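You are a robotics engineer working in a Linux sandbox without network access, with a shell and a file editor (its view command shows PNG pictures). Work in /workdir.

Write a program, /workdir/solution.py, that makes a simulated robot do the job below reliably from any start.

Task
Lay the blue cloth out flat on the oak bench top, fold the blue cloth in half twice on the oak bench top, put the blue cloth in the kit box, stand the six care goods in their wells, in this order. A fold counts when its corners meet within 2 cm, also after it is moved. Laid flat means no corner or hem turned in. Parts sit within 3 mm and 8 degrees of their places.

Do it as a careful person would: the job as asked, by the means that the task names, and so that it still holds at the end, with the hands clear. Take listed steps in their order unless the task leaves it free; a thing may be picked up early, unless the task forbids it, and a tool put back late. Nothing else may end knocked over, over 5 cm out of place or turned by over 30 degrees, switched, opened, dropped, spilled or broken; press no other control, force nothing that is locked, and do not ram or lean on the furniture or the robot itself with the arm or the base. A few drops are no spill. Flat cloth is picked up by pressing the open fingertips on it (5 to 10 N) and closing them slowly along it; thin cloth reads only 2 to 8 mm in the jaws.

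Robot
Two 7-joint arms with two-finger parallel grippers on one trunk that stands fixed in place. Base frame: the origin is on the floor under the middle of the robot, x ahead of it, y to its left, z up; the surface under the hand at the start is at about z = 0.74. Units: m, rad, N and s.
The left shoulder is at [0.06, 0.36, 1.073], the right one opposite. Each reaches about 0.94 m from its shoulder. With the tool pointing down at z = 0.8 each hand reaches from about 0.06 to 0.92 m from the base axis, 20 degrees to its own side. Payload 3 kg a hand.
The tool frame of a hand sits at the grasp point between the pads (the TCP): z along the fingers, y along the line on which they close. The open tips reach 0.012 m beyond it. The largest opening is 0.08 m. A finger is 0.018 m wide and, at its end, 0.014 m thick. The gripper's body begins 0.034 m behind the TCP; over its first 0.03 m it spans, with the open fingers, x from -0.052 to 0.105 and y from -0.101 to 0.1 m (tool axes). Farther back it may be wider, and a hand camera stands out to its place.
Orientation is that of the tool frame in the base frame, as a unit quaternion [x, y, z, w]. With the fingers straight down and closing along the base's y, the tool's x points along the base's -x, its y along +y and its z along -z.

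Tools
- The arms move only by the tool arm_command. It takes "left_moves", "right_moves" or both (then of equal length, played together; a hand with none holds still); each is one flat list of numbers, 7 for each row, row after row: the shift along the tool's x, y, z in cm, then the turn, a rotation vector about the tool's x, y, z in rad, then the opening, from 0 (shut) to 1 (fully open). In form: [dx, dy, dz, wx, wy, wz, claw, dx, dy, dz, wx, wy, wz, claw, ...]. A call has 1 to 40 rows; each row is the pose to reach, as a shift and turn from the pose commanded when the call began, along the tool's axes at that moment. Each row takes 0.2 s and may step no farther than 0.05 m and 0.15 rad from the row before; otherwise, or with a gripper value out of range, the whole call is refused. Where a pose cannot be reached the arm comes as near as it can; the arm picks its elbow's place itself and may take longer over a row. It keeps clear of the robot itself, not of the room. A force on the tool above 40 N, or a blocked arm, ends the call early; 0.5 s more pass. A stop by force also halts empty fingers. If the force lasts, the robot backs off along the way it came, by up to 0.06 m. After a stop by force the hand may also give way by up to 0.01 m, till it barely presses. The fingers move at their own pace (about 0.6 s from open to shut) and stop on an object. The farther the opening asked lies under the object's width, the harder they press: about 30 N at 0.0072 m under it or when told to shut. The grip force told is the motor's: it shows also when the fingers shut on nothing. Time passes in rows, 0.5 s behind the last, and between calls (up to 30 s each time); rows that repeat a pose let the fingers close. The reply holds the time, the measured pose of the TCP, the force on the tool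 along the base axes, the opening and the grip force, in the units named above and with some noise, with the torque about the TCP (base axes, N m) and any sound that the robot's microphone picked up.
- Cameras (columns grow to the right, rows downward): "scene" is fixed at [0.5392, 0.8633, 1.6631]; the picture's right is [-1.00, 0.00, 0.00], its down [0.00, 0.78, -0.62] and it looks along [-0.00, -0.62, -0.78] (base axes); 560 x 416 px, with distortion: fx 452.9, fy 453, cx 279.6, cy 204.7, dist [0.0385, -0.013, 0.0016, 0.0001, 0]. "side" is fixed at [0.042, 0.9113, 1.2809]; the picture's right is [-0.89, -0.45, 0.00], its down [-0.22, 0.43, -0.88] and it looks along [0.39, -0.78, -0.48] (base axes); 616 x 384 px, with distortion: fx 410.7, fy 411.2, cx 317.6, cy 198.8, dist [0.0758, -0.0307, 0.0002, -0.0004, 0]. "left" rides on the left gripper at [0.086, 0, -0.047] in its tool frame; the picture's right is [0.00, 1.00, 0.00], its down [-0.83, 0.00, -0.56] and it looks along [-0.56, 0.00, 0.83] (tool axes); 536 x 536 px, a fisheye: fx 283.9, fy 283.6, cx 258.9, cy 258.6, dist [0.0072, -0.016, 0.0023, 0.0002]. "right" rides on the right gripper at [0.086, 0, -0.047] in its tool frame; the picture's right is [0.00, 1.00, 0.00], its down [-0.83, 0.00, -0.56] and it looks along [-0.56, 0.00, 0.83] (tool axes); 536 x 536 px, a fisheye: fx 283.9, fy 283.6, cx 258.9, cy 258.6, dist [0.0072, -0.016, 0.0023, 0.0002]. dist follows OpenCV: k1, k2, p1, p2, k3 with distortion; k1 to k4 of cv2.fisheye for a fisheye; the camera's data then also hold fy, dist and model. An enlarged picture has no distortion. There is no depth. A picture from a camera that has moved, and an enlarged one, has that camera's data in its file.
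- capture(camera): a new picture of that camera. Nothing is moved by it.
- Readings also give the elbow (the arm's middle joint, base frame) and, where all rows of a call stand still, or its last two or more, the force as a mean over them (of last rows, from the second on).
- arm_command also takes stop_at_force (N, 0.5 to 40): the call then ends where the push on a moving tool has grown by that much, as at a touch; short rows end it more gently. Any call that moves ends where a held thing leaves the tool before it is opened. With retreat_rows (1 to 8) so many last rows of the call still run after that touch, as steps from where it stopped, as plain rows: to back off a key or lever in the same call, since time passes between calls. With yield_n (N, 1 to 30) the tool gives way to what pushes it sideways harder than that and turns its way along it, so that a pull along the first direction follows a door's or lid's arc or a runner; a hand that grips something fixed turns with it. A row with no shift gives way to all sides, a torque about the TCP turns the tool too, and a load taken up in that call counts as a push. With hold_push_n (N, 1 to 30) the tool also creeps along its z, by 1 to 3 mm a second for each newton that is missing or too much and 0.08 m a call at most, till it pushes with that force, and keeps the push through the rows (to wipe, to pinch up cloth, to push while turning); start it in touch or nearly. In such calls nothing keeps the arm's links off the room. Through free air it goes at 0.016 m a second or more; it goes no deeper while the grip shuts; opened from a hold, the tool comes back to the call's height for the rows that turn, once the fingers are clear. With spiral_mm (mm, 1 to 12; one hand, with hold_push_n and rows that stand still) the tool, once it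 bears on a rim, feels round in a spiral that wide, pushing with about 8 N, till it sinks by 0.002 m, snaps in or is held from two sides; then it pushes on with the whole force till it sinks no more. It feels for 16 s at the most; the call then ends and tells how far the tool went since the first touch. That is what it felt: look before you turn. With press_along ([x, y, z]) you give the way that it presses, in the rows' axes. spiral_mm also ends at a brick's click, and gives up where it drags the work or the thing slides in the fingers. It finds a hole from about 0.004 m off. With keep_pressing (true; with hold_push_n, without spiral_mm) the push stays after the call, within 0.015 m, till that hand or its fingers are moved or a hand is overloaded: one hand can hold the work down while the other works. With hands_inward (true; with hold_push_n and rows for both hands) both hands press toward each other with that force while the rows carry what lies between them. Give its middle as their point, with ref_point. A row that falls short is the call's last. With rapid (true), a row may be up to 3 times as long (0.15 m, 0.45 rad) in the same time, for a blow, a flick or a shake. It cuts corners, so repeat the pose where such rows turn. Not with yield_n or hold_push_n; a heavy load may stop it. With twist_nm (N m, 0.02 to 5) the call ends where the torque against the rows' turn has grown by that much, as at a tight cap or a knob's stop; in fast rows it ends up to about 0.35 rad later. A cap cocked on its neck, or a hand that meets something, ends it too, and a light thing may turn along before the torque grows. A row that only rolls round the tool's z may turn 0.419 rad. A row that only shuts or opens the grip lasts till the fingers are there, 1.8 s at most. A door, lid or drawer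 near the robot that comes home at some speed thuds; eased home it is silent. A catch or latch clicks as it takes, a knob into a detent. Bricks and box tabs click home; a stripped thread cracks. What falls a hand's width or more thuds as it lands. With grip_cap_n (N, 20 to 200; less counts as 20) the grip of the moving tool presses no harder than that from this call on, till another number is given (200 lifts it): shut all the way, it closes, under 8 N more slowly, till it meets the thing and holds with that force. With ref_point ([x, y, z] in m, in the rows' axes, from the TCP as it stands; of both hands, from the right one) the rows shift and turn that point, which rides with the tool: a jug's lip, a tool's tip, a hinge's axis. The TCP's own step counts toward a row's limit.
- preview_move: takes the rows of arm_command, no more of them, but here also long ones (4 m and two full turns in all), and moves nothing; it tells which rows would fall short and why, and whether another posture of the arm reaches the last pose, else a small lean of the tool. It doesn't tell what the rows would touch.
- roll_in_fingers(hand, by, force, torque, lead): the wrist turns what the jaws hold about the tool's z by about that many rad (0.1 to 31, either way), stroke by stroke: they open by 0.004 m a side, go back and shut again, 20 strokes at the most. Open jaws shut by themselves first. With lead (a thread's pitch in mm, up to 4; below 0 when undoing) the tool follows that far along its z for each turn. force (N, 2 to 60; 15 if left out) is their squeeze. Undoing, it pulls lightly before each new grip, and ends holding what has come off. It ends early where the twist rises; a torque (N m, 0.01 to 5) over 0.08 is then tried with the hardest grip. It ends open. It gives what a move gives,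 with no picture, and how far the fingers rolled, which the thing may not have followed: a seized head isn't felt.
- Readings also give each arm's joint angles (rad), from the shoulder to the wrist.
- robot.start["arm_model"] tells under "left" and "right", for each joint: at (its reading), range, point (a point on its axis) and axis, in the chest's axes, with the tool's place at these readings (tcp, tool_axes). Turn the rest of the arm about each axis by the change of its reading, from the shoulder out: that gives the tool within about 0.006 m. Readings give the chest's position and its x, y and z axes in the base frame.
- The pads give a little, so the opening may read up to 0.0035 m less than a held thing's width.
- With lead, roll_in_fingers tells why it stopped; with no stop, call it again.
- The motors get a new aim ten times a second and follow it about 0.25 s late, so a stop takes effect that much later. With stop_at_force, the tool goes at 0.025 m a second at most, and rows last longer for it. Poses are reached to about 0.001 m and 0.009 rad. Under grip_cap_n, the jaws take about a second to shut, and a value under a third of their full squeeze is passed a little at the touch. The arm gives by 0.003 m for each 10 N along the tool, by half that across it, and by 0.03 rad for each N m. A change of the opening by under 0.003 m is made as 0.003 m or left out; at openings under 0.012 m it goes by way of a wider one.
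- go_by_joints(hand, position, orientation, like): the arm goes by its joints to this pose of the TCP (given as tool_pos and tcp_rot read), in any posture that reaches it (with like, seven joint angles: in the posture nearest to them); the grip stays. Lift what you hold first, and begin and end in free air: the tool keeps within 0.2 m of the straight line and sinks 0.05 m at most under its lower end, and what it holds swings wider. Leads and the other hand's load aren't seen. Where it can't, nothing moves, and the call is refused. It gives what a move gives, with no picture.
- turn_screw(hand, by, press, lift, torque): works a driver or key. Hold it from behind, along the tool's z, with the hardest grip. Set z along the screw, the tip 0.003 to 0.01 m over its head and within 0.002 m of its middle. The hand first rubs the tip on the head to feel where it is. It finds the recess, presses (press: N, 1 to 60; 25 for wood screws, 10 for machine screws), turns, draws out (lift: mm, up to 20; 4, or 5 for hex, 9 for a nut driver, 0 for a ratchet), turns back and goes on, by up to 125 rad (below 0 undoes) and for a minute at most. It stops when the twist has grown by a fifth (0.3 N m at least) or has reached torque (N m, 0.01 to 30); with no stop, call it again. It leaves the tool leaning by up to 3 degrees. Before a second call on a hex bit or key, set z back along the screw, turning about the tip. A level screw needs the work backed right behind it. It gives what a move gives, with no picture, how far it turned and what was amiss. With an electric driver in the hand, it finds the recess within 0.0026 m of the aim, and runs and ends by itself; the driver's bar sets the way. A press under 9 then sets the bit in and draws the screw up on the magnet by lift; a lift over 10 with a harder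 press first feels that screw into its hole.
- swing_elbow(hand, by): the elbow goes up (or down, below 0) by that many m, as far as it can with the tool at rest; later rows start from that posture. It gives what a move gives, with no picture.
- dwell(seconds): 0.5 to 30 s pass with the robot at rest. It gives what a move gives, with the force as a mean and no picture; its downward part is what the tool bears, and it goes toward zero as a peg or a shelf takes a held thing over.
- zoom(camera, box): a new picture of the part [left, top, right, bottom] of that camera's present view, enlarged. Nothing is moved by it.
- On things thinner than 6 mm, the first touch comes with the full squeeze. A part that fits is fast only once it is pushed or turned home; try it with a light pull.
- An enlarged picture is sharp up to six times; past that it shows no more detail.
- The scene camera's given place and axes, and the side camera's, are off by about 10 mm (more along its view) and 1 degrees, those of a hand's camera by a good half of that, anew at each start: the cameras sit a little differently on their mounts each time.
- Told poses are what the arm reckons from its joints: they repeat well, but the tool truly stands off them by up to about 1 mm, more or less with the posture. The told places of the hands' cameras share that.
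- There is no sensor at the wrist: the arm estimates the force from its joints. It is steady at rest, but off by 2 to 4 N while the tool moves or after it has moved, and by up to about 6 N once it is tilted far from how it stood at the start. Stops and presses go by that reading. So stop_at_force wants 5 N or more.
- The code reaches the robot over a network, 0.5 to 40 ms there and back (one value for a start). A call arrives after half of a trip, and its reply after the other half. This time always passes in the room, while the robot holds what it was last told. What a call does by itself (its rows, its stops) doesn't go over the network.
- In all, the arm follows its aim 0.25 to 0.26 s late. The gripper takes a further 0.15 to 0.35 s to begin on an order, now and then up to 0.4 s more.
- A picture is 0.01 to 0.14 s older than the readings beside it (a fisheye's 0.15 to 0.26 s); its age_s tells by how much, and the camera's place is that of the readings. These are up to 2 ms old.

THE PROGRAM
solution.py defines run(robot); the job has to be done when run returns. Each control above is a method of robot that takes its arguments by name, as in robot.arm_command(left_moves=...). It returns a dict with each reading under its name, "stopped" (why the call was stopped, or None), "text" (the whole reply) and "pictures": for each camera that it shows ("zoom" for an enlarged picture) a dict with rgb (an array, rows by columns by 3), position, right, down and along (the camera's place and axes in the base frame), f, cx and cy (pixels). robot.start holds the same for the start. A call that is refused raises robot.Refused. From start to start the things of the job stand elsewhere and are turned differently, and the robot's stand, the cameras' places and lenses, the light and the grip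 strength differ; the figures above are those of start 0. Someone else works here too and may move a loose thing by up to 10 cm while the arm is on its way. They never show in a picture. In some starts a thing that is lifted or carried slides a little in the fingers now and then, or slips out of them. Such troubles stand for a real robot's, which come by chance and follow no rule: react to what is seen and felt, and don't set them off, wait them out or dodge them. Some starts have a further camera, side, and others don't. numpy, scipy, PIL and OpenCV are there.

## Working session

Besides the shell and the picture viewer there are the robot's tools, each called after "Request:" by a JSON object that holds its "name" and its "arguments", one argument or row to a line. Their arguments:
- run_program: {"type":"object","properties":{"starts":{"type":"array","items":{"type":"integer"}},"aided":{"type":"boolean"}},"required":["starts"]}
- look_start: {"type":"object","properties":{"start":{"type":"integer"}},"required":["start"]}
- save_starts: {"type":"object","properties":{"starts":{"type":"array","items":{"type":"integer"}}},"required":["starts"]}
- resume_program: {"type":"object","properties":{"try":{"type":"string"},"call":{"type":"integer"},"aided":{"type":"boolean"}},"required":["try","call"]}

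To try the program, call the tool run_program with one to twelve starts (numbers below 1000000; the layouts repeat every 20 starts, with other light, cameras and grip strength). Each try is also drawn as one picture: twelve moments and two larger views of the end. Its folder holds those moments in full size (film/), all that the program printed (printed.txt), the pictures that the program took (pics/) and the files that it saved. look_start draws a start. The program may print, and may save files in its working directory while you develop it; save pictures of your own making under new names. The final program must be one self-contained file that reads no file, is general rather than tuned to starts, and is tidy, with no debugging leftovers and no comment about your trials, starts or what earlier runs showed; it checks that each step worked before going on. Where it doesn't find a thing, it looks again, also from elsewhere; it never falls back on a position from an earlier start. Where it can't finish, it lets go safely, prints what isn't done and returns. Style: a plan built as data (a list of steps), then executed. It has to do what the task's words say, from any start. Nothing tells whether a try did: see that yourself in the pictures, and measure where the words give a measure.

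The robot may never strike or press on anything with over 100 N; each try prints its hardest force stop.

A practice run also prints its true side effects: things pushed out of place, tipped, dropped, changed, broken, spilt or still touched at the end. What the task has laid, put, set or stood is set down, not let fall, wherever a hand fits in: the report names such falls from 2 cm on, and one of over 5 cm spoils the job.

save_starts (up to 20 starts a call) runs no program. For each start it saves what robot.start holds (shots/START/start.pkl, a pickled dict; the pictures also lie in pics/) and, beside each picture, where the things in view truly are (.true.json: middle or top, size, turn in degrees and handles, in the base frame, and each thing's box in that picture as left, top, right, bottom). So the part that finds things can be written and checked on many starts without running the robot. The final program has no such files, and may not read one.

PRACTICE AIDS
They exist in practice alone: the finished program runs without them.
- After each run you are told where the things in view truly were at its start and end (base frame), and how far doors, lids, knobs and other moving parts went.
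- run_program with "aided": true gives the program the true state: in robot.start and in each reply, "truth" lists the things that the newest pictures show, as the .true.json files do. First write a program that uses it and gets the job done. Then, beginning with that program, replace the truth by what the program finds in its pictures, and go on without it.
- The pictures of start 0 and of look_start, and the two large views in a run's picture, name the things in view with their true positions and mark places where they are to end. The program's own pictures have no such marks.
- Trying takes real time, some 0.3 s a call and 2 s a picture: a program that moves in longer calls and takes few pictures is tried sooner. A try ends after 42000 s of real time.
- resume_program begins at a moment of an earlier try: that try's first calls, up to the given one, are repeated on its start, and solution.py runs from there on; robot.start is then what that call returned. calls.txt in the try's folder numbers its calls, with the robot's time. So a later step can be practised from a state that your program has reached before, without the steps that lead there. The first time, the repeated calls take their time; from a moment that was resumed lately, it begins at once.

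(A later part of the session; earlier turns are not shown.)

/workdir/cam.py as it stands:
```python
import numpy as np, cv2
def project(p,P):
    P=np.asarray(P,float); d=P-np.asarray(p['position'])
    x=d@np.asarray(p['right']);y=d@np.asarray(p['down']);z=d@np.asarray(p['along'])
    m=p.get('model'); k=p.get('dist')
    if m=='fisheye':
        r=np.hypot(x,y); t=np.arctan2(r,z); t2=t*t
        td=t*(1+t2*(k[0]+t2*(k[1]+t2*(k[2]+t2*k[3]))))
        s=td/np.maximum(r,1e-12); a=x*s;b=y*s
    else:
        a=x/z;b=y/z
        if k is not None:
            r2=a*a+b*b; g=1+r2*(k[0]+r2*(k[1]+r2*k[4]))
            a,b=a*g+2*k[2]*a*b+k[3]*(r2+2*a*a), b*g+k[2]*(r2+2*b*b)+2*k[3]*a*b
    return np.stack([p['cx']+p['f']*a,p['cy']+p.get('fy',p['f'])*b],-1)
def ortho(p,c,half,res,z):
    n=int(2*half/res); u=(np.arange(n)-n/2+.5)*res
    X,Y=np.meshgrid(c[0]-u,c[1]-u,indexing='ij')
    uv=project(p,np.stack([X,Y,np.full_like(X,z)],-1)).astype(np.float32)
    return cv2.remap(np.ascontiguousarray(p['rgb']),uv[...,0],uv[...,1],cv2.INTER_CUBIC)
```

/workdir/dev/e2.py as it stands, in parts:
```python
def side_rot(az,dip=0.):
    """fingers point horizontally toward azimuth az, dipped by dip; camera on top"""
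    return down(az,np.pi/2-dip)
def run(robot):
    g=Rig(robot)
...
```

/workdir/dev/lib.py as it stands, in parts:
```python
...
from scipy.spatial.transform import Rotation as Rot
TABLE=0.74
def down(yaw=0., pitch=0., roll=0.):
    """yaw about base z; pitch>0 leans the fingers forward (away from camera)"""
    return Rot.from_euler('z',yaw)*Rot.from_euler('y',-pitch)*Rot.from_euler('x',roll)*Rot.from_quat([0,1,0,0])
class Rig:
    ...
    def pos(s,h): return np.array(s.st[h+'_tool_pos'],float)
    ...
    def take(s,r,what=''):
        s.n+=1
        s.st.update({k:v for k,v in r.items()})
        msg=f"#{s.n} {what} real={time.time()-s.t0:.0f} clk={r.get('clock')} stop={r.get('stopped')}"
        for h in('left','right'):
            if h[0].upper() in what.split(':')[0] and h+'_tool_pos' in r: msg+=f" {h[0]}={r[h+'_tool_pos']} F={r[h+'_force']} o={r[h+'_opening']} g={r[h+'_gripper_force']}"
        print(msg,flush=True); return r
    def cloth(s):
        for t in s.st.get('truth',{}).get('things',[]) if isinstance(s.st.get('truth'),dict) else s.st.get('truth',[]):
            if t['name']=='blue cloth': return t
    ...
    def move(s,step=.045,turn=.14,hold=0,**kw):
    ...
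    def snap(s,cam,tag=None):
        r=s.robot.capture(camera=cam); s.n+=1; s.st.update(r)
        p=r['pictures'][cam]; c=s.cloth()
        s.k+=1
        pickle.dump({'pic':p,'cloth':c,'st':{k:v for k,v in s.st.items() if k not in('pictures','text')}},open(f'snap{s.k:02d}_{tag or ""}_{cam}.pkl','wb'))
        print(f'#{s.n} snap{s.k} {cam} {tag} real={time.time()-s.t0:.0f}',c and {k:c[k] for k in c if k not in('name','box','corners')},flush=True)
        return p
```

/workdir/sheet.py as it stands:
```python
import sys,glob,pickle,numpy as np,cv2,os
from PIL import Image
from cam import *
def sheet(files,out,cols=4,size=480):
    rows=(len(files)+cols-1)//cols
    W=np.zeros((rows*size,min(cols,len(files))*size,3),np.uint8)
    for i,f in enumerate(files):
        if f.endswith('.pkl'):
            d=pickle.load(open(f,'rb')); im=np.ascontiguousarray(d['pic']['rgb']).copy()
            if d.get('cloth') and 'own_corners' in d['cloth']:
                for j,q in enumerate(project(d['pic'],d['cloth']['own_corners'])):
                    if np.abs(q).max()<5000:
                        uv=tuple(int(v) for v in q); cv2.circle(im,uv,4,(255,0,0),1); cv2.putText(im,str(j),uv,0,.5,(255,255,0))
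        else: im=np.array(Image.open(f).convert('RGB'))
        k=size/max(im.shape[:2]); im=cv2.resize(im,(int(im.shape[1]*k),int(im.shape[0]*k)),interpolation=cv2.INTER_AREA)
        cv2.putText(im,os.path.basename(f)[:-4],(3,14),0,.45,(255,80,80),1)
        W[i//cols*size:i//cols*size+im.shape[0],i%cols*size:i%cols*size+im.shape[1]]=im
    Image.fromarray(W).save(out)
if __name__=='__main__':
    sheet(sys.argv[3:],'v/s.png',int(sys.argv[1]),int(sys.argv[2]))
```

```bash
cd /workdir; ls runs; for d in runs/00[3-6]*; do echo $d; grep "^#" $d/printed.txt | cut -c1-230; done
```

```text
002_start0
003_start0
003_start1
003_start2
003_start3
runs/003_start0
#1 L: 10 rows real=7 clk=2.6 stop=None l=[0.5559, 0.3561, 0.7575] F=[-0.8, -1.1, -0.7] o=0.0801 g=0.1
#2 L: 1 rows real=23 clk=4.9 stop=None l=[0.5565, 0.3566, 0.758] F=[-1.2, -0.3, -0.2] o=0.0025 g=21.9
#3 snap1 left pinched real=25 {'centre': [0.616, 0.328, 0.761], 'top_z': 0.796, 'own_corners': [[0.513, 0.351, 0.764], [0.604, 0.311, 0.742], [0.586, 0.267, 0.742], [0.659, 0.414, 0.741]], 'lies_open': 0.23}
#4 LR: 29 rows real=83 clk=11.2 stop=None l=[0.5802, 0.1474, 1.3286] F=[-0.5, 0.2, 0.8] o=0.0025 g=22.2 r=[0.58, -0.1501, 0.9802] F=[-1.7, 0.6, 2.0] o=0.0801 g=0.1
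#5 snap2 right hang real=86 {'centre': [0.612, 0.139, 1.256], 'top_z': 1.358, 'own_corners': [[0.544, 0.129, 1.338], [0.603, 0.135, 1.273], [0.592, 0.143, 1.099], [0.622, 0.193, 1.151]], 'lies_open': 0.11}
#6 snap3 side hang real=87 {'centre': [0.612, 0.139, 1.257], 'top_z': 1.358, 'own_corners': [[0.544, 0.129, 1.338], [0.603, 0.135, 1.273], [0.594, 0.143, 1.099], [0.622, 0.194, 1.151]], 'lies_open': 0.11}
#7 snap4 scene hang real=87 {'centre': [0.612, 0.139, 1.257], 'top_z': 1.358, 'own_corners': [[0.544, 0.129, 1.338], [0.603, 0.135, 1.273], [0.594, 0.143, 1.099], [0.622, 0.194, 1.151]], 'lies_open': 0.11}
#8 snap5 left hang real=89 {'centre': [0.612, 0.14, 1.257], 'top_z': 1.358, 'own_corners': [[0.544, 0.129, 1.338], [0.603, 0.135, 1.273], [0.596, 0.143, 1.099], [0.623, 0.194, 1.151]], 'lies_open': 0.11}
#9 L:dwell real=102 clk=12.8 stop=None l=[0.5802, 0.1474, 1.3286] F=[-0.5, 0.3, 0.9] o=0.0025 g=22.0
#10 snap6 right hang real=103 {'centre': [0.612, 0.141, 1.257], 'top_z': 1.358, 'own_corners': [[0.544, 0.129, 1.338], [0.602, 0.136, 1.273], [0.588, 0.151, 1.1], [0.624, 0.196, 1.151]], 'lies_open': 0.11}
#11 L:dwell real=116 clk=14.3 stop=None l=[0.5802, 0.1474, 1.3286] F=[-0.5, 0.3, 0.9] o=0.0025 g=21.7
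#12 snap7 right hang real=117 {'centre': [0.611, 0.141, 1.257], 'top_z': 1.358, 'own_corners': [[0.544, 0.129, 1.338], [0.602, 0.136, 1.273], [0.586, 0.151, 1.1], [0.624, 0.196, 1.151]], 'lies_open': 0.11}
runs/003_start1
#1 L: 9 rows real=6 clk=2.4 stop=None l=[0.6253, 0.2152, 0.7591] F=[0.8, -1.0, 1.9] o=0.0801 g=0.0
#2 L: 1 rows real=18 clk=4.1 stop=None l=[0.6249, 0.2157, 0.7586] F=[1.8, 0.2, 0.7] o=0.0026 g=24.9
#3 snap1 left pinched real=20 {'centre': [0.678, 0.166, 0.761], 'top_z': 0.798, 'own_corners': [[0.582, 0.221, 0.779], [0.65, 0.17, 0.748], [0.64, 0.098, 0.769], [0.762, 0.228, 0.741]], 'lies_open': 0.23}
#4 LR: 28 rows real=76 clk=10.2 stop=None l=[0.5788, 0.1495, 1.3293] F=[0.2, -0.5, 0.4] o=0.0026 g=25.0 r=[0.5798, -0.1506, 0.9801] F=[3.1, -1.4, 2.3] o=0.0801 g=0.0
#5 snap2 right hang real=79 {'centre': [0.615, 0.142, 1.253], 'top_z': 1.362, 'own_corners': [[0.544, 0.125, 1.356], [0.611, 0.148, 1.273], [0.586, 0.124, 1.09], [0.61, 0.178, 1.149]], 'lies_open': 0.11}
#6 snap3 side hang real=80 {'centre': [0.615, 0.142, 1.253], 'top_z': 1.362, 'own_corners': [[0.544, 0.125, 1.356], [0.611, 0.148, 1.273], [0.585, 0.124, 1.09], [0.61, 0.179, 1.149]], 'lies_open': 0.11}
#7 snap4 scene hang real=81 {'centre': [0.615, 0.142, 1.253], 'top_z': 1.362, 'own_corners': [[0.544, 0.125, 1.356], [0.611, 0.148, 1.273], [0.584, 0.124, 1.09], [0.61, 0.179, 1.149]], 'lies_open': 0.11}
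#8 snap5 left hang real=82 {'centre': [0.615, 0.142, 1.253], 'top_z': 1.362, 'own_corners': [[0.544, 0.125, 1.356], [0.611, 0.149, 1.273], [0.584, 0.124, 1.09], [0.611, 0.179, 1.149]], 'lies_open': 0.11}
#9 L:dwell real=96 clk=11.9 stop=None l=[0.5788, 0.1496, 1.3293] F=[0.2, -0.6, 0.3] o=0.0026 g=25.2
#10 snap6 right hang real=97 {'centre': [0.615, 0.142, 1.253], 'top_z': 1.362, 'own_corners': [[0.544, 0.125, 1.356], [0.611, 0.149, 1.273], [0.584, 0.123, 1.09], [0.61, 0.178, 1.149]], 'lies_open': 0.11}
#11 L:dwell real=110 clk=13.5 stop=None l=[0.5788, 0.1496, 1.3293] F=[0.2, -0.6, 0.2] o=0.0026 g=24.4
#12 snap7 right hang real=112 {'centre': [0.615, 0.143, 1.253], 'top_z': 1.362, 'own_corners': [[0.544, 0.125, 1.356], [0.611, 0.149, 1.273], [0.582, 0.123, 1.09], [0.609, 0.178, 1.149]], 'lies_open': 0.11}
runs/003_start2
#1 L: 10 rows real=7 clk=2.6 stop=None l=[0.4802, 0.3173, 0.7585] F=[-0.8, 0.0, 0.9] o=0.0799 g=0.1
#2 L: 1 rows real=26 clk=4.9 stop=None l=[0.4798, 0.3177, 0.7581] F=[-1.0, 0.4, 0.8] o=0.0032 g=29.2
#3 snap1 left pinched real=28 {'centre': [0.529, 0.278, 0.76], 'top_z': 0.797, 'own_corners': [[0.441, 0.327, 0.78], [0.513, 0.277, 0.742], [0.5, 0.222, 0.742], [0.576, 0.364, 0.741]], 'lies_open': 0.24}
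#4 LR: 29 rows real=92 clk=11.3 stop=None l=[0.5796, 0.1504, 1.3304] F=[-1.3, 2.9, -0.4] o=0.0032 g=28.9 r=[0.5803, -0.1502, 0.9802] F=[1.2, -3.3, 0.5] o=0.0799 g=0.0
#5 snap2 right hang real=95 {'centre': [0.61, 0.145, 1.267], 'top_z': 1.364, 'own_corners': [[0.544, 0.132, 1.352], [0.606, 0.147, 1.289], [0.587, 0.165, 1.109], [0.655, 0.173, 1.156]], 'lies_open': 0.09}
#6 snap3 side hang real=96 {'centre': [0.611, 0.145, 1.267], 'top_z': 1.364, 'own_corners': [[0.544, 0.132, 1.352], [0.606, 0.147, 1.289], [0.587, 0.165, 1.109], [0.655, 0.173, 1.156]], 'lies_open': 0.09}
#7 snap4 scene hang real=98 {'centre': [0.611, 0.145, 1.267], 'top_z': 1.364, 'own_corners': [[0.544, 0.132, 1.352], [0.606, 0.147, 1.289], [0.587, 0.165, 1.109], [0.655, 0.174, 1.156]], 'lies_open': 0.09}
#8 snap5 left hang real=99 {'centre': [0.611, 0.146, 1.267], 'top_z': 1.364, 'own_corners': [[0.544, 0.132, 1.352], [0.606, 0.147, 1.289], [0.586, 0.165, 1.109], [0.654, 0.174, 1.156]], 'lies_open': 0.09}
#9 L:dwell real=113 clk=13.0 stop=None l=[0.5797, 0.1505, 1.3303] F=[-1.3, 2.8, -0.4] o=0.0032 g=29.0
#10 snap6 right hang real=115 {'centre': [0.609, 0.146, 1.266], 'top_z': 1.364, 'own_corners': [[0.544, 0.132, 1.352], [0.605, 0.148, 1.289], [0.582, 0.166, 1.109], [0.652, 0.173, 1.156]], 'lies_open': 0.09}
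#11 L:dwell real=128 clk=14.5 stop=None l=[0.5797, 0.1505, 1.3303] F=[-1.2, 2.8, -0.5] o=0.0032 g=28.8
#12 snap7 right hang real=129 {'centre': [0.609, 0.146, 1.266], 'top_z': 1.364, 'own_corners': [[0.544, 0.132, 1.352], [0.605, 0.148, 1.289], [0.581, 0.167, 1.11], [0.652, 0.173, 1.156]], 'lies_open': 0.09}
runs/003_start3
#1 L: 8 rows real=5 clk=2.2 stop=None l=[0.4932, 0.3556, 0.758] F=[-0.4, 0.2, 0.6] o=0.0801 g=0.0
#2 L: 1 rows real=29 clk=5.1 stop=None l=[0.4932, 0.3555, 0.7575] F=[-0.3, 0.2, 0.4] o=0.0026 g=27.0
#3 snap1 left pinched real=31 {'centre': [0.568, 0.361, 0.761], 'top_z': 0.799, 'own_corners': [[0.455, 0.333, 0.774], [0.535, 0.345, 0.743], [0.605, 0.265, 0.76], [0.611, 0.438, 0.741]], 'lies_open': 0.23}
#4 LR: 29 rows real=96 clk=11.5 stop=None l=[0.5802, 0.1486, 1.3301] F=[-1.2, 0.1, 0.5] o=0.0026 g=26.8 r=[0.5796, -0.1506, 0.9798] F=[1.8, 1.7, -1.2] o=0.0801 g=0.0
#5 snap2 right hang real=98 {'centre': [0.609, 0.14, 1.249], 'top_z': 1.359, 'own_corners': [[0.541, 0.128, 1.35], [0.59, 0.109, 1.313], [0.576, 0.139, 1.089], [0.661, 0.183, 1.142]], 'lies_open': 0.09}
#6 snap3 side hang real=99 {'centre': [0.609, 0.14, 1.249], 'top_z': 1.359, 'own_corners': [[0.541, 0.128, 1.35], [0.59, 0.109, 1.313], [0.579, 0.139, 1.088], [0.661, 0.184, 1.142]], 'lies_open': 0.09}
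#7 snap4 scene hang real=101 {'centre': [0.61, 0.141, 1.249], 'top_z': 1.359, 'own_corners': [[0.541, 0.128, 1.35], [0.59, 0.109, 1.313], [0.581, 0.141, 1.088], [0.66, 0.186, 1.142]], 'lies_open': 0.09}
#8 snap5 left hang real=102 {'centre': [0.61, 0.141, 1.249], 'top_z': 1.359, 'own_corners': [[0.541, 0.128, 1.35], [0.59, 0.109, 1.313], [0.583, 0.142, 1.088], [0.659, 0.188, 1.143]], 'lies_open': 0.09}
#9 L:dwell real=115 clk=13.1 stop=None l=[0.5802, 0.1485, 1.33] F=[-1.2, 0.1, 0.4] o=0.0026 g=26.7
#10 snap6 right hang real=117 {'centre': [0.609, 0.141, 1.249], 'top_z': 1.359, 'own_corners': [[0.541, 0.128, 1.35], [0.59, 0.109, 1.313], [0.572, 0.145, 1.09], [0.66, 0.186, 1.142]], 'lies_open': 0.09}
#11 L:dwell real=128 clk=14.7 stop=None l=[0.5802, 0.1485, 1.33] F=[-1.2, 0.1, 0.4] o=0.0026 g=27.0
#12 snap7 right hang real=130 {'centre': [0.608, 0.141, 1.249], 'top_z': 1.359, 'own_corners': [[0.541, 0.128, 1.35], [0.59, 0.109, 1.313], [0.57, 0.145, 1.09], [0.659, 0.186, 1.142]], 'lies_open': 0.09}
```

```bash
cd /workdir; python3 sheet.py 4 420 runs/003_start[0-3]/snap01* runs/003_start[0-3]/snap02* runs/003_start[0-3]/snap05*
python3 - <<'E'
import re
s=open('dev/lib.py').read()
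s=s.replace("TABLE=0.74\n","TABLE=0.74\ndef log(*a):\n    with open('log.txt','a') as f: print(*a,file=f)\n")
s=s.replace("print(msg,flush=True)","log(msg)").replace("print(f'#{s.n} snap","log(f'#{s.n} snap").replace(",flush=True)",")")
s=s.replace("stop={r.get('stopped')}","stop={str(r.get('stopped'))[:70]}")
s=s.replace("{k:c[k] for k in c if k not in('name','box','corners')}","(c.get('own_corners'),c.get('lies_open'),c.get('top_z'),{k:c[k] for k in c if k not in('name','box','corners','centre','own_corners','lies_open','top_z')})")
s+='''
def side_rot(az,dip=0.):
    return down(az,np.pi/2-dip)
'''
open('dev/lib.py','w').write(s)
E
```

```text
(no output)
```

View /workdir/v/s.png

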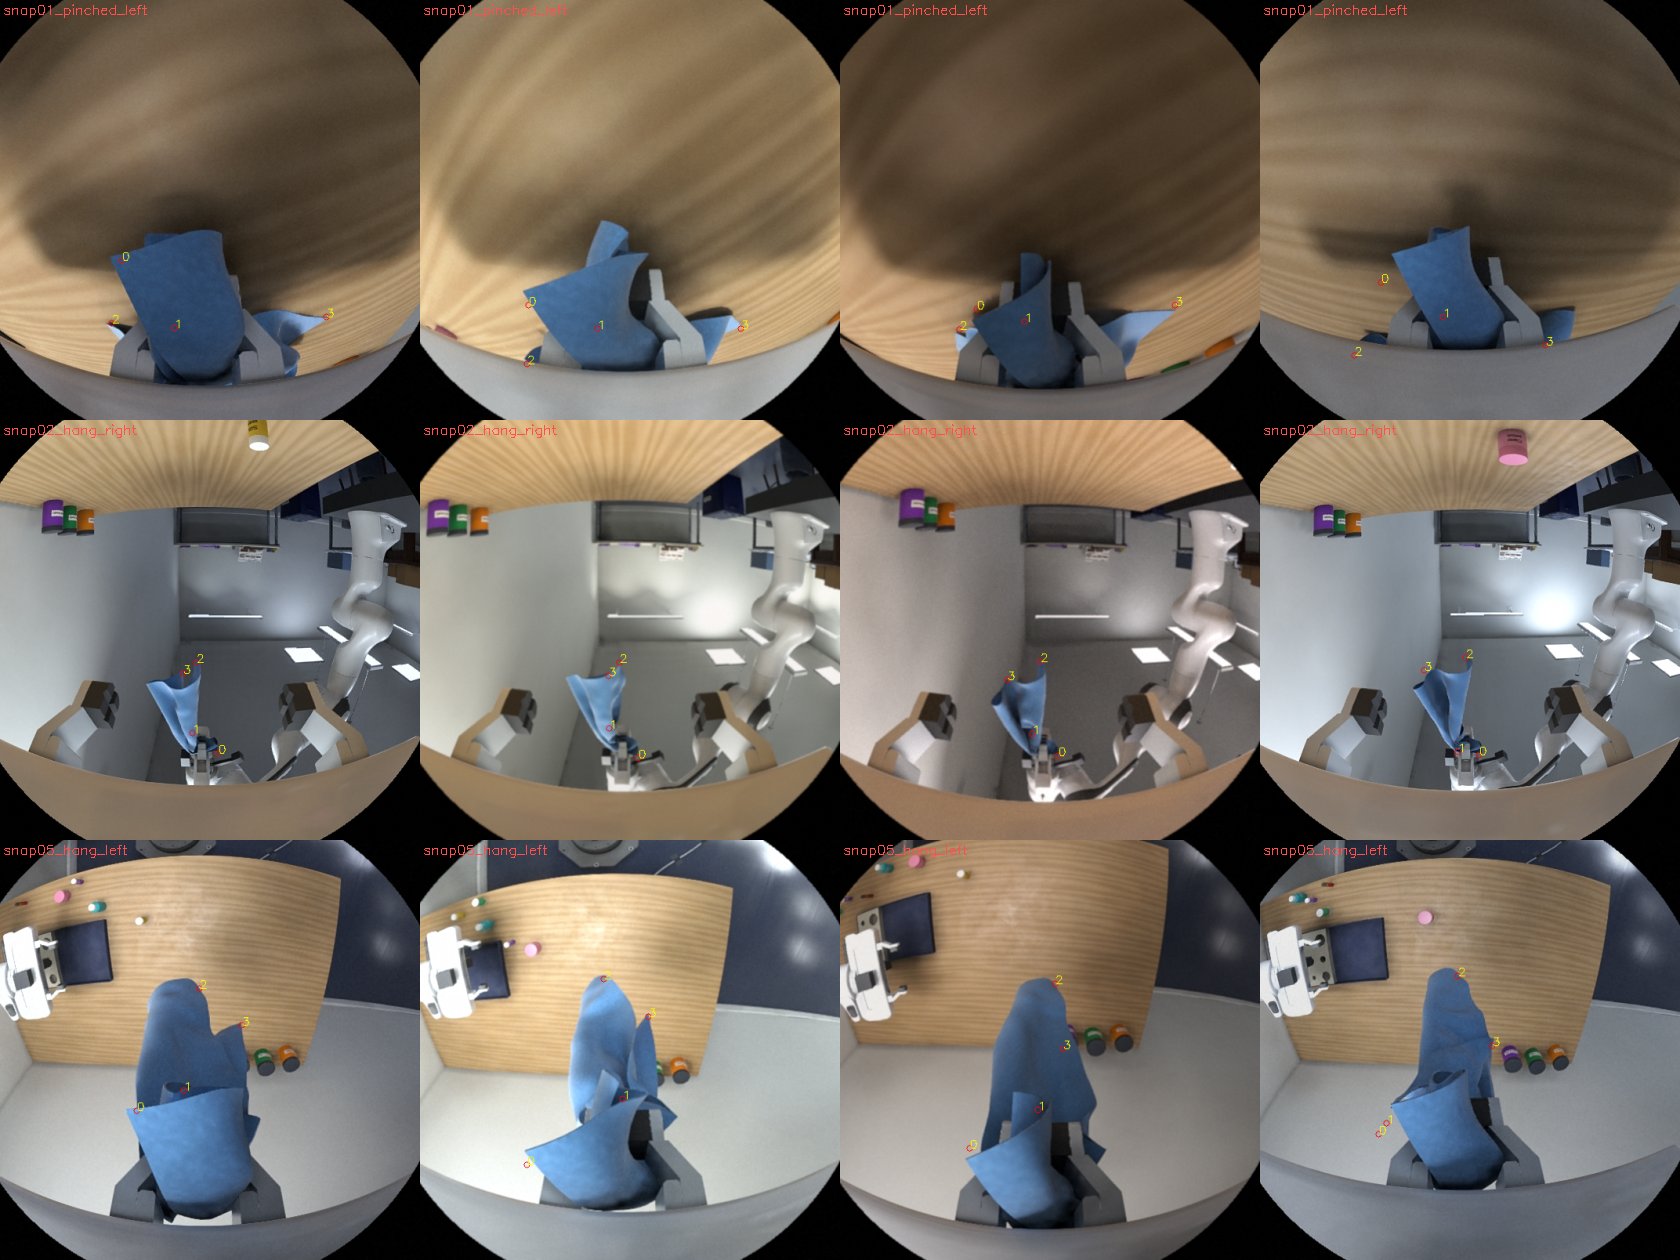

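```bash
cd /workdir; cat >> dev/lib.py <<'E'
def thing(robot,name):
    return [t for t in robot.start['truth'] if t['name']==name][0]
def start_id(robot):
    K={(0.6581,0.2306):0,(0.4804,0.0669):1,(0.483,0.0473):2,(0.5956,0.2632):3,(0.676,0.1743):4,(0.5148,0.1834):5,(0.4802,0.0689):6,(0.5914,0.1984):7,(0.4807,0.2654):8,(0.5423,0.1109):9,(0.6035,0.1539):10,(0.6719,0.0375):11}
    p=np.array(robot.start['left_tool_pos'][:2]); return min(K.items(),key=lambda kv:np.linalg.norm(p-kv[0]))[1]
def wrap(a,c=0.,per=2*np.pi): return (a-c+per/2)%per-per/2+c
def pinch(g,h,xy,yaw,op=.03,force=7):
    c=op/.08
    g.move(**{h:[([*xy,.83],down(yaw),c),([*xy,.758],down(yaw),c)]})
    g.move(**{h:[(None,None,c)]*4+[(None,None,v) for v in np.linspace(c,0,7)[1:]]},hold=3,hold_push_n=force)
def heap_grasp(g):
    c=g.cloth(); cc=np.array(c['centre'])
    k=np.array(c['own_corners'][0]); k=k+(cc-k)*.2
    yaw=np.arctan2(*(cc-k)[1::-1])
    g.move(left=[([k[0],k[1],.85],down(yaw),1),([k[0],k[1],.758],down(yaw),1)])
    g.move(left=(None,None,0))
E
cat > dev/e3.py <<'E'
def table_variant(g,B):
    near=B[0]-.29; y=B[1]+.34
    def lay(L,yaw):
        p=g.pos('left')
        g.move(left=[(p+[0,0,.15],),([near+.36,y,.76+L],down(yaw))])
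        g.move(left=[([near+.33,y,.70+L],),([near+.1,y,.84],),([near+.02,y,.775],)],step=.035)
        g.move(left=(None,None,.8))
        g.move(left=[([near+.02,y,.87],),([near+.2,y,1.05],down(0,-.55),1)])
        g.snap('left','top')
    lay(.30,0)
    for i in range(3):
        c=g.cloth(); K=np.array(c['own_corners']); j=np.argmax(K[:,0]); k=K[j]
        b=np.array(c['centre'])[:2]-k[:2]; b/=np.linalg.norm(b)
        yaw=wrap(np.arctan2(b[1],b[0]),-.3,np.pi)
        pinch(g,'left',k[:2]+.028*b,yaw,.028)
        g.snap('left','pinch')
        lay(.40,[0,np.pi/2,-np.pi/2][i]*.9)
def air_variant(g,B,v):
    H=np.array([.53,.12,1.40])
    p=g.pos('left')
    g.move(left=[(p+[0,0,.1],),(H,down(-.9,.6))],right=([.50,-.15,1.0],down(1.2,1.6)),hold=2)
    def catch(h,k,az,pitch,depth):
        R=down(az,pitch); z=R.apply([0,0,1]); t=k+[0,0,depth]
        g.move(**{h:[(t-z*.08,R,1),(t,R,1)]})
        g.snap(h,'around')
        g.move(**{h:(None,None,0)})
        g.snap(h,'caught')
    def swap(h,o,s):
        a,b=g.pos(h),g.pos(o); L=np.linalg.norm(a-b); m=np.array([H[0],H[1],1.25])
        d=np.array([0,s,0])*L*.42
        g.move(**{h:(m+d,down(-s*1.2,.9)),o:(m-d,down(s*1.2,.9))})
        g.snap('side','both')
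    g.snap('right','hang'); K=np.array(g.cloth()['own_corners'])
    catch('right',K[np.argmin(K[:,2])],1.2,1.9,.02)
    swap('right','left',-1)
    g.move(left=(None,None,1))
    g.move(left=[(g.pos('left')+[0,.1,.05],),([.5,.38,1.05],down(-1.2,1.4))],right=[(None,),(H-[0,.07,0],down(.9,.6))],hold=2)
    for a in(-1.2,-.6,0,.6):
        g.move(right=(None,down(.9,.6)*Rot.from_rotvec([0,0,a])),hold=1)
        g.snap('left','cornerhang')
    g.move(right=(None,down(.9,.6)),hold=3)
    g.snap('left','cornerhang'); K=np.array(g.cloth()['own_corners']); o=np.argsort(K[:,2])
    if v==1:
        catch('left',K[o[0]],-1.2,1.8,.02)
        W=.37
    else:
        j=max(o[1:3],key=lambda j:K[j,1])
        catch('left',K[j]+[0,-.008,0],-1.4,1.6,.015)
        W=.26
    near=B[0]-.29; y=B[1]+.33
    def both(x,z,p=.7): return dict(left=([x,y+W/2,z],down(-1.3,p)),right=([x,y-W/2,z],down(1.3,p)))
    g.move(**both(near+.25,1.12),hold=2)
    g.snap('side','spread'); g.snap('scene','spread')
    w=[both(near+.33,1.05 if v==2 else .97),both(near+.05,.80,.5),both(near+.02,.775,.4)]
    g.move(left=[x['left'] for x in w],right=[x['right'] for x in w],step=.035)
    g.snap('side','laid')
    g.move(left=(None,None,.6),right=(None,None,.6))
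    g.move(left=[(g.pos('left')+[0,.02,.1],),([near+.2,y,1.05],down(0,-.55),1)],right=[(g.pos('right')+[0,-.02,.1],),([.5,-.2,1.05],down(0))])
    g.snap('left','top')
def run(robot):
    g=Rig(robot); B=thing(robot,'oak bench top')['top']; v=start_id(robot)%3
    heap_grasp(g)
    if v==0: table_variant(g,B)
    else: air_variant(g,B,v)
E
cat dev/lib.py dev/e3.py > solution.py
```

```text
(no output)
```

Request:
{"name": "run_program", "arguments": {
  "starts": [0,1,2,3,4,6,7,9,11],
  "aided": true
}}

```text
start 0: the program ran to its end; ended at 71 s after 31 calls; force stops 0; side effects: none; picture: runs/004_start0/film.png
truly, at the start (base frame, m): blue cloth middle [0.616, 0.327, 0.76], its own corners [[0.531, 0.369, 0.746], [0.606, 0.312, 0.741], [0.586, 0.267, 0.743], [0.659, 0.414, 0.741]], 24% lying open; oak bench top top [0.69, -0.04, 0.74], turned -90.0 degrees; kit box top [0.6, -0.218, 0.744], turned -90.0 degrees; teal wash bottle middle [0.465, -0.134, 0.775], turned -50.0 degrees; yellow wax stick middle [0.522, -0.01, 0.768], turned 143.0 degrees; pink polish jar middle [0.406, -0.254, 0.761], turned -122.0 degrees; red dusting brush middle [0.379, -0.425, 0.768], turned 6.0 degrees; green silk reel middle [0.481, -0.507, 0.763], turned 149.0 degrees; purple pearl vial middle [0.374, -0.196, 0.765], turned 101.0 degrees; navy kit box middle [0.6, -0.27, 0.753], turned -90.0 degrees; purple seed bead jar middle [0.975, 0.28, 0.782], turned -81.0 degrees
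truly, at the end (base frame, m): blue cloth middle [0.558, 0.35, 0.752], its own corners [[0.405, 0.276, 0.741], [0.621, 0.334, 0.745], [0.731, 0.373, 0.741], [0.621, 0.311, 0.749]], 30% lying open; oak bench top top [0.69, -0.04, 0.74], turned -90.0 degrees; kit box top [0.6, -0.218, 0.744], turned -90.0 degrees; teal wash bottle middle [0.465, -0.134, 0.775], turned -50.0 degrees; yellow wax stick middle [0.522, -0.01, 0.768], turned 143.0 degrees; pink polish jar middle [0.406, -0.254, 0.761], turned -122.0 degrees; red dusting brush middle [0.379, -0.425, 0.768], turned 6.0 degrees; green silk reel middle [0.481, -0.507, 0.763], turned 149.0 degrees; purple pearl vial middle [0.374, -0.196, 0.765], turned 101.0 degrees; navy kit box middle [0.6, -0.27, 0.753], turned -90.0 degrees

start 1: the program ran to its end; ended at 52 s after 34 calls; force stops 0; side effects: none; picture: runs/004_start1/film.png
truly, at the start (base frame, m): blue cloth middle [0.677, 0.166, 0.76], its own corners [[0.602, 0.236, 0.744], [0.647, 0.173, 0.743], [0.642, 0.098, 0.772], [0.762, 0.228, 0.741]], 25% lying open; oak bench top top [0.74, -0.14, 0.74], turned -90.0 degrees; kit box top [0.65, -0.318, 0.744], turned -90.0 degrees; teal wash bottle middle [0.498, -0.26, 0.775], turned -16.0 degrees; yellow wax stick middle [0.443, -0.365, 0.768], turned 30.0 degrees; pink polish jar middle [0.594, -0.109, 0.761], turned 7.0 degrees; red dusting brush middle [0.512, -0.447, 0.768], turned 33.0 degrees; green silk reel middle [0.418, -0.279, 0.763], turned 161.0 degrees; purple pearl vial middle [0.568, -0.182, 0.765], turned 167.0 degrees; navy kit box middle [0.65, -0.37, 0.753], turned -90.0 degrees
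truly, at the end (base frame, m): blue cloth middle [0.497, 0.205, 0.744], its own corners [[0.461, 0.401, 0.746], [0.505, 0.274, 0.752], [0.447, 0.009, 0.745], [0.622, 0.206, 0.741]], 46% lying open; oak bench top top [0.74, -0.14, 0.74], turned -90.0 degrees; kit box top [0.65, -0.318, 0.744], turned -90.0 degrees; teal wash bottle middle [0.498, -0.26, 0.775], turned -16.0 degrees; yellow wax stick middle [0.443, -0.365, 0.768], turned 30.0 degrees; pink polish jar middle [0.594, -0.109, 0.761], turned 7.0 degrees; red dusting brush middle [0.512, -0.447, 0.768], turned 33.0 degrees; green silk reel middle [0.418, -0.279, 0.763], turned 161.0 degrees; purple pearl vial middle [0.568, -0.182, 0.765], turned 167.0 degrees; navy kit box middle [0.65, -0.37, 0.753], turned -90.0 degrees

start 2: the program ran to its end; ended at 43 s after 34 calls; force stops 1, the hardest at 100 N; side effects: none; picture: runs/004_start2/film.png
truly, at the start (base frame, m): blue cloth middle [0.53, 0.279, 0.759], its own corners [[0.459, 0.334, 0.76], [0.521, 0.277, 0.74], [0.5, 0.222, 0.742], [0.576, 0.364, 0.741]], 26% lying open; oak bench top top [0.59, -0.09, 0.74], turned -90.0 degrees; kit box top [0.5, -0.268, 0.744], turned -90.0 degrees; teal wash bottle middle [0.283, -0.321, 0.775], turned 44.0 degrees; yellow wax stick middle [0.377, -0.058, 0.768], turned -34.0 degrees; pink polish jar middle [0.299, -0.205, 0.761], turned 108.0 degrees; red dusting brush middle [0.355, -0.404, 0.768], turned 11.0 degrees; green silk reel middle [0.36, -0.578, 0.763], turned 87.0 degrees; purple pearl vial middle [0.33, -0.513, 0.765], turned -81.0 degrees; navy kit box middle [0.5, -0.32, 0.753], turned -90.0 degrees
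truly, at the end (base frame, m): blue cloth middle [0.532, 0.339, 0.753], its own corners [[0.637, 0.359, 0.741], [0.526, 0.406, 0.741], [0.41, 0.412, 0.741], [0.514, 0.387, 0.741]], 27% lying open; oak bench top top [0.59, -0.09, 0.74], turned -90.0 degrees; kit box top [0.5, -0.268, 0.744], turned -90.0 degrees; teal wash bottle middle [0.283, -0.321, 0.775], turned 44.0 degrees; yellow wax stick middle [0.377, -0.058, 0.768], turned -34.0 degrees; pink polish jar middle [0.299, -0.205, 0.761], turned 108.0 degrees; red dusting brush middle [0.355, -0.404, 0.768], turned 11.0 degrees; green silk reel middle [0.36, -0.578, 0.763], turned 87.0 degrees; purple pearl vial middle [0.33, -0.513, 0.765], turned -81.0 degrees; navy kit box middle [0.5, -0.32, 0.753], turned -90.0 degrees

start 3: the program ran to its end; ended at 70 s after 31 calls; force stops 0; side effects: none; picture: runs/004_start3/film.png
truly, at the start (base frame, m): blue cloth middle [0.566, 0.358, 0.76], its own corners [[0.463, 0.354, 0.749], [0.539, 0.319, 0.743], [0.6, 0.264, 0.757], [0.611, 0.438, 0.741]], 25% lying open; oak bench top top [0.69, 0.01, 0.74], turned -90.0 degrees; kit box top [0.6, -0.168, 0.744], turned -90.0 degrees; teal wash bottle middle [0.383, -0.354, 0.775], turned 135.0 degrees; yellow wax stick middle [0.533, -0.441, 0.768], turned 7.0 degrees; pink polish jar middle [0.516, 0.053, 0.761], turned -88.0 degrees; red dusting brush middle [0.371, -0.238, 0.768], turned -4.0 degrees; green silk reel middle [0.455, -0.262, 0.763], turned 111.0 degrees; purple pearl vial middle [0.405, -0.305, 0.765], turned -14.0 degrees; navy kit box middle [0.6, -0.22, 0.753], turned -90.0 degrees
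truly, at the end (base frame, m): blue cloth middle [0.533, 0.346, 0.748], its own corners [[0.392, 0.348, 0.76], [0.453, 0.308, 0.742], [0.676, 0.354, 0.742], [0.653, 0.412, 0.741]], 32% lying open; oak bench top top [0.69, 0.01, 0.74], turned -90.0 degrees; kit box top [0.6, -0.168, 0.744], turned -90.0 degrees; teal wash bottle middle [0.383, -0.354, 0.775], turned 135.0 degrees; yellow wax stick middle [0.533, -0.441, 0.768], turned 7.0 degrees; pink polish jar middle [0.516, 0.053, 0.761], turned -88.0 degrees; red dusting brush middle [0.371, -0.238, 0.768], turned -4.0 degrees; green silk reel middle [0.455, -0.262, 0.763], turned 111.0 degrees; purple pearl vial middle [0.405, -0.305, 0.765], turned -14.0 degrees; navy kit box middle [0.6, -0.22, 0.753], turned -90.0 degrees

start 4: the program ran to its end; ended at 57 s after 34 calls; force stops 0; side effects: none; picture: runs/004_start4/film.png
truly, at the start (base frame, m): blue cloth middle [0.604, 0.157, 0.759], its own corners [[0.535, 0.229, 0.755], [0.58, 0.163, 0.741], [0.575, 0.091, 0.745], [0.69, 0.21, 0.741]], 29% lying open; oak bench top top [0.74, -0.09, 0.74], turned -90.0 degrees; kit box top [0.65, -0.268, 0.744], turned -90.0 degrees; teal wash bottle middle [0.471, -0.191, 0.775], turned -63.0 degrees; yellow wax stick middle [0.48, -0.312, 0.768], turned 83.0 degrees; pink polish jar middle [0.446, -0.111, 0.761], turned -118.0 degrees; red dusting brush middle [0.457, -0.486, 0.768], turned 1.0 degrees; green silk reel middle [0.466, -0.379, 0.763], turned -96.0 degrees; purple pearl vial middle [0.526, -0.042, 0.765], turned 79.0 degrees; navy kit box middle [0.65, -0.32, 0.753], turned -90.0 degrees; purple seed bead jar middle [1.025, 0.23, 0.782], turned -81.0 degrees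; green seed bead jar middle [1.035, 0.32, 0.782], turned -90.0 degrees
truly, at the end (base frame, m): blue cloth middle [0.457, 0.085, 0.752], its own corners [[0.582, 0.117, 0.741], [0.546, 0.158, 0.741], [0.388, 0.028, 0.679], [0.508, 0.04, 0.741]], 29% lying open; oak bench top top [0.74, -0.09, 0.74], turned -90.0 degrees; kit box top [0.65, -0.268, 0.744], turned -90.0 degrees; teal wash bottle middle [0.471, -0.191, 0.775], turned -63.0 degrees; yellow wax stick middle [0.48, -0.312, 0.768], turned 83.0 degrees; pink polish jar middle [0.446, -0.111, 0.761], turned -118.0 degrees; red dusting brush middle [0.457, -0.486, 0.768], turned 1.0 degrees; green silk reel middle [0.466, -0.379, 0.763], turned -96.0 degrees; purple pearl vial middle [0.526, -0.042, 0.765], turned 79.0 degrees; navy kit box middle [0.65, -0.32, 0.753], turned -90.0 degrees

start 6: the program ran to its end; ended at 75 s after 31 calls; force stops 0; side effects: none; picture: runs/004_start6/film.png
truly, at the start (base frame, m): blue cloth middle [0.456, 0.239, 0.761], its own corners [[0.374, 0.268, 0.753], [0.447, 0.235, 0.741], [0.422, 0.182, 0.741], [0.501, 0.337, 0.741]], 24% lying open; oak bench top top [0.59, -0.09, 0.74], turned -90.0 degrees; kit box top [0.5, -0.268, 0.744], turned -90.0 degrees; teal wash bottle middle [0.408, -0.503, 0.775], turned -80.0 degrees; yellow wax stick middle [0.364, -0.231, 0.768], turned 68.0 degrees; pink polish jar middle [0.374, -0.119, 0.761], turned 7.0 degrees; red dusting brush middle [0.303, -0.413, 0.768], turned -24.0 degrees; green silk reel middle [0.36, -0.288, 0.763], turned 93.0 degrees; purple pearl vial middle [0.29, -0.493, 0.765], turned -11.0 degrees; navy kit box middle [0.5, -0.32, 0.753], turned -90.0 degrees
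truly, at the end (base frame, m): blue cloth middle [0.48, 0.239, 0.754], its own corners [[0.414, 0.217, 0.741], [0.641, 0.204, 0.748], [0.501, 0.279, 0.741], [0.308, 0.26, 0.768]], 43% lying open; oak bench top top [0.59, -0.09, 0.74], turned -90.0 degrees; kit box top [0.5, -0.268, 0.744], turned -90.0 degrees; teal wash bottle middle [0.408, -0.503, 0.775], turned -80.0 degrees; yellow wax stick middle [0.364, -0.231, 0.768], turned 68.0 degrees; pink polish jar middle [0.374, -0.119, 0.761], turned 7.0 degrees; red dusting brush middle [0.303, -0.413, 0.768], turned -24.0 degrees; green silk reel middle [0.36, -0.288, 0.763], turned 93.0 degrees; purple pearl vial middle [0.29, -0.493, 0.765], turned -11.0 degrees; navy kit box middle [0.5, -0.32, 0.753], turned -90.0 degrees

start 7: the program ran to its end; ended at 45 s after 34 calls; force stops 1, the hardest at 204 N; side effects: none; picture: runs/004_start7/film.png
truly, at the start (base frame, m): blue cloth middle [0.534, 0.314, 0.757], its own corners [[0.43, 0.328, 0.745], [0.517, 0.303, 0.741], [0.589, 0.198, 0.742], [0.58, 0.395, 0.741]], 30% lying open; oak bench top top [0.59, -0.09, 0.74], turned -90.0 degrees; kit box top [0.5, -0.268, 0.744], turned -90.0 degrees; teal wash bottle middle [0.292, -0.108, 0.775], turned 39.0 degrees; yellow wax stick middle [0.282, -0.403, 0.768], turned 43.0 degrees; pink polish jar middle [0.32, -0.32, 0.761], turned 63.0 degrees; red dusting brush middle [0.402, -0.496, 0.768], turned 13.0 degrees; green silk reel middle [0.301, -0.252, 0.763], turned 32.0 degrees; purple pearl vial middle [0.361, -0.07, 0.765], turned -60.0 degrees; navy kit box middle [0.5, -0.32, 0.753], turned -90.0 degrees; purple seed bead jar middle [0.875, 0.23, 0.782], turned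 -81.0 degrees; green seed bead jar middle [0.885, 0.32, 0.782], turned -90.0 degrees; orange seed bead jar middle [0.87, 0.41, 0.782], turned -99.0 degrees
truly, at the end (base frame, m): blue cloth middle [0.558, 0.283, 0.757], its own corners [[0.658, 0.229, 0.741], [0.581, 0.35, 0.742], [0.535, 0.343, 0.741], [0.655, 0.243, 0.741]], 22% lying open; oak bench top top [0.59, -0.09, 0.74], turned -90.0 degrees; kit box top [0.5, -0.268, 0.744], turned -90.0 degrees; teal wash bottle middle [0.292, -0.108, 0.775], turned 39.0 degrees; yellow wax stick middle [0.282, -0.403, 0.768], turned 43.0 degrees; pink polish jar middle [0.32, -0.32, 0.761], turned 63.0 degrees; red dusting brush middle [0.402, -0.496, 0.768], turned 13.0 degrees; green silk reel middle [0.301, -0.252, 0.763], turned 32.0 degrees; purple pearl vial middle [0.361, -0.07, 0.765], turned -60.0 degrees; navy kit box middle [0.5, -0.32, 0.753], turned -90.0 degrees

start 9: the program ran to its end; ended at 74 s after 31 calls; force stops 0; side effects: none; picture: runs/004_start9/film.png
truly, at the start (base frame, m): blue cloth middle [0.584, 0.232, 0.756], its own corners [[0.508, 0.314, 0.753], [0.561, 0.233, 0.741], [0.592, 0.089, 0.741], [0.651, 0.296, 0.741]], 31% lying open; oak bench top top [0.64, -0.09, 0.74], turned -90.0 degrees; kit box top [0.55, -0.268, 0.744], turned -90.0 degrees; teal wash bottle middle [0.352, -0.225, 0.775], turned 7.0 degrees; yellow wax stick middle [0.411, -0.225, 0.768], turned 156.0 degrees; pink polish jar middle [0.434, -0.123, 0.761], turned 100.0 degrees; red dusting brush middle [0.387, -0.48, 0.768], turned -18.0 degrees; green silk reel middle [0.317, -0.292, 0.763], turned 80.0 degrees; purple pearl vial middle [0.385, -0.341, 0.765],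 turned 173.0 degrees; navy kit box middle [0.55, -0.32, 0.753], turned -90.0 degrees
truly, at the end (base frame, m): blue cloth middle [0.54, 0.227, 0.75], its own corners [[0.367, 0.28, 0.743], [0.621, 0.256, 0.741], [0.571, 0.206, 0.741], [0.627, 0.274, 0.741]], 30% lying open; oak bench top top [0.64, -0.09, 0.74], turned -90.0 degrees; kit box top [0.55, -0.268, 0.744], turned -90.0 degrees; teal wash bottle middle [0.352, -0.225, 0.775], turned 7.0 degrees; yellow wax stick middle [0.411, -0.225, 0.768], turned 156.0 degrees; pink polish jar middle [0.434, -0.123, 0.761], turned 100.0 degrees; red dusting brush middle [0.387, -0.48, 0.768], turned -18.0 degrees; green silk reel middle [0.317, -0.292, 0.763], turned 80.0 degrees; purple pearl vial middle [0.385, -0.341, 0.765], turned 173.0 degrees; navy kit box middle [0.55, -0.32, 0.753], turned -90.0 degrees

start 11: the program ran to its end; ended at 54 s after 34 calls; force stops 0; side effects: none; picture: runs/004_start11/film.png
truly, at the start (base frame, m): blue cloth middle [0.533, 0.17, 0.757], its own corners [[0.439, 0.212, 0.746], [0.51, 0.169, 0.742], [0.549, 0.03, 0.742], [0.609, 0.223, 0.741]], 31% lying open; oak bench top top [0.64, -0.14, 0.74], turned -90.0 degrees; kit box top [0.55, -0.318, 0.744], turned -90.0 degrees; teal wash bottle middle [0.34, -0.265, 0.775], turned -128.0 degrees; yellow wax stick middle [0.326, -0.553, 0.768], turned -123.0 degrees; pink polish jar middle [0.409, -0.449, 0.761], turned 142.0 degrees; red dusting brush middle [0.374, -0.387, 0.768], turned -31.0 degrees; green silk reel middle [0.375, -0.648, 0.763], turned -165.0 degrees; purple pearl vial middle [0.455, -0.073, 0.765], turned -166.0 degrees; navy kit box middle [0.55, -0.37, 0.753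], turned -90.0 degrees; purple seed bead jar middle [0.925, 0.18, 0.782], turned -81.0 degrees; green seed bead jar middle [0.935, 0.27, 0.782], turned -90.0 degrees
truly, at the end (base frame, m): blue cloth middle [0.384, 0.276, 0.757], its own corners [[0.444, 0.395, 0.741], [0.337, 0.303, 0.751], [0.428, 0.152, 0.752], [0.374, 0.293, 0.741]], 23% lying open; oak bench top top [0.64, -0.14, 0.74], turned -90.0 degrees; kit box top [0.55, -0.318, 0.744], turned -90.0 degrees; teal wash bottle middle [0.34, -0.265, 0.775], turned -128.0 degrees; yellow wax stick middle [0.326, -0.553, 0.768], turned -123.0 degrees; pink polish jar middle [0.409, -0.449, 0.761], turned 142.0 degrees; red dusting brush middle [0.374, -0.387, 0.768], turned -31.0 degrees; green silk reel middle [0.375, -0.648, 0.763], turned -165.0 degrees; purple pearl vial middle [0.455, -0.073, 0.765], turned -166.0 degrees; navy kit box middle [0.55, -0.37, 0.753], turned -90.0 degrees
```

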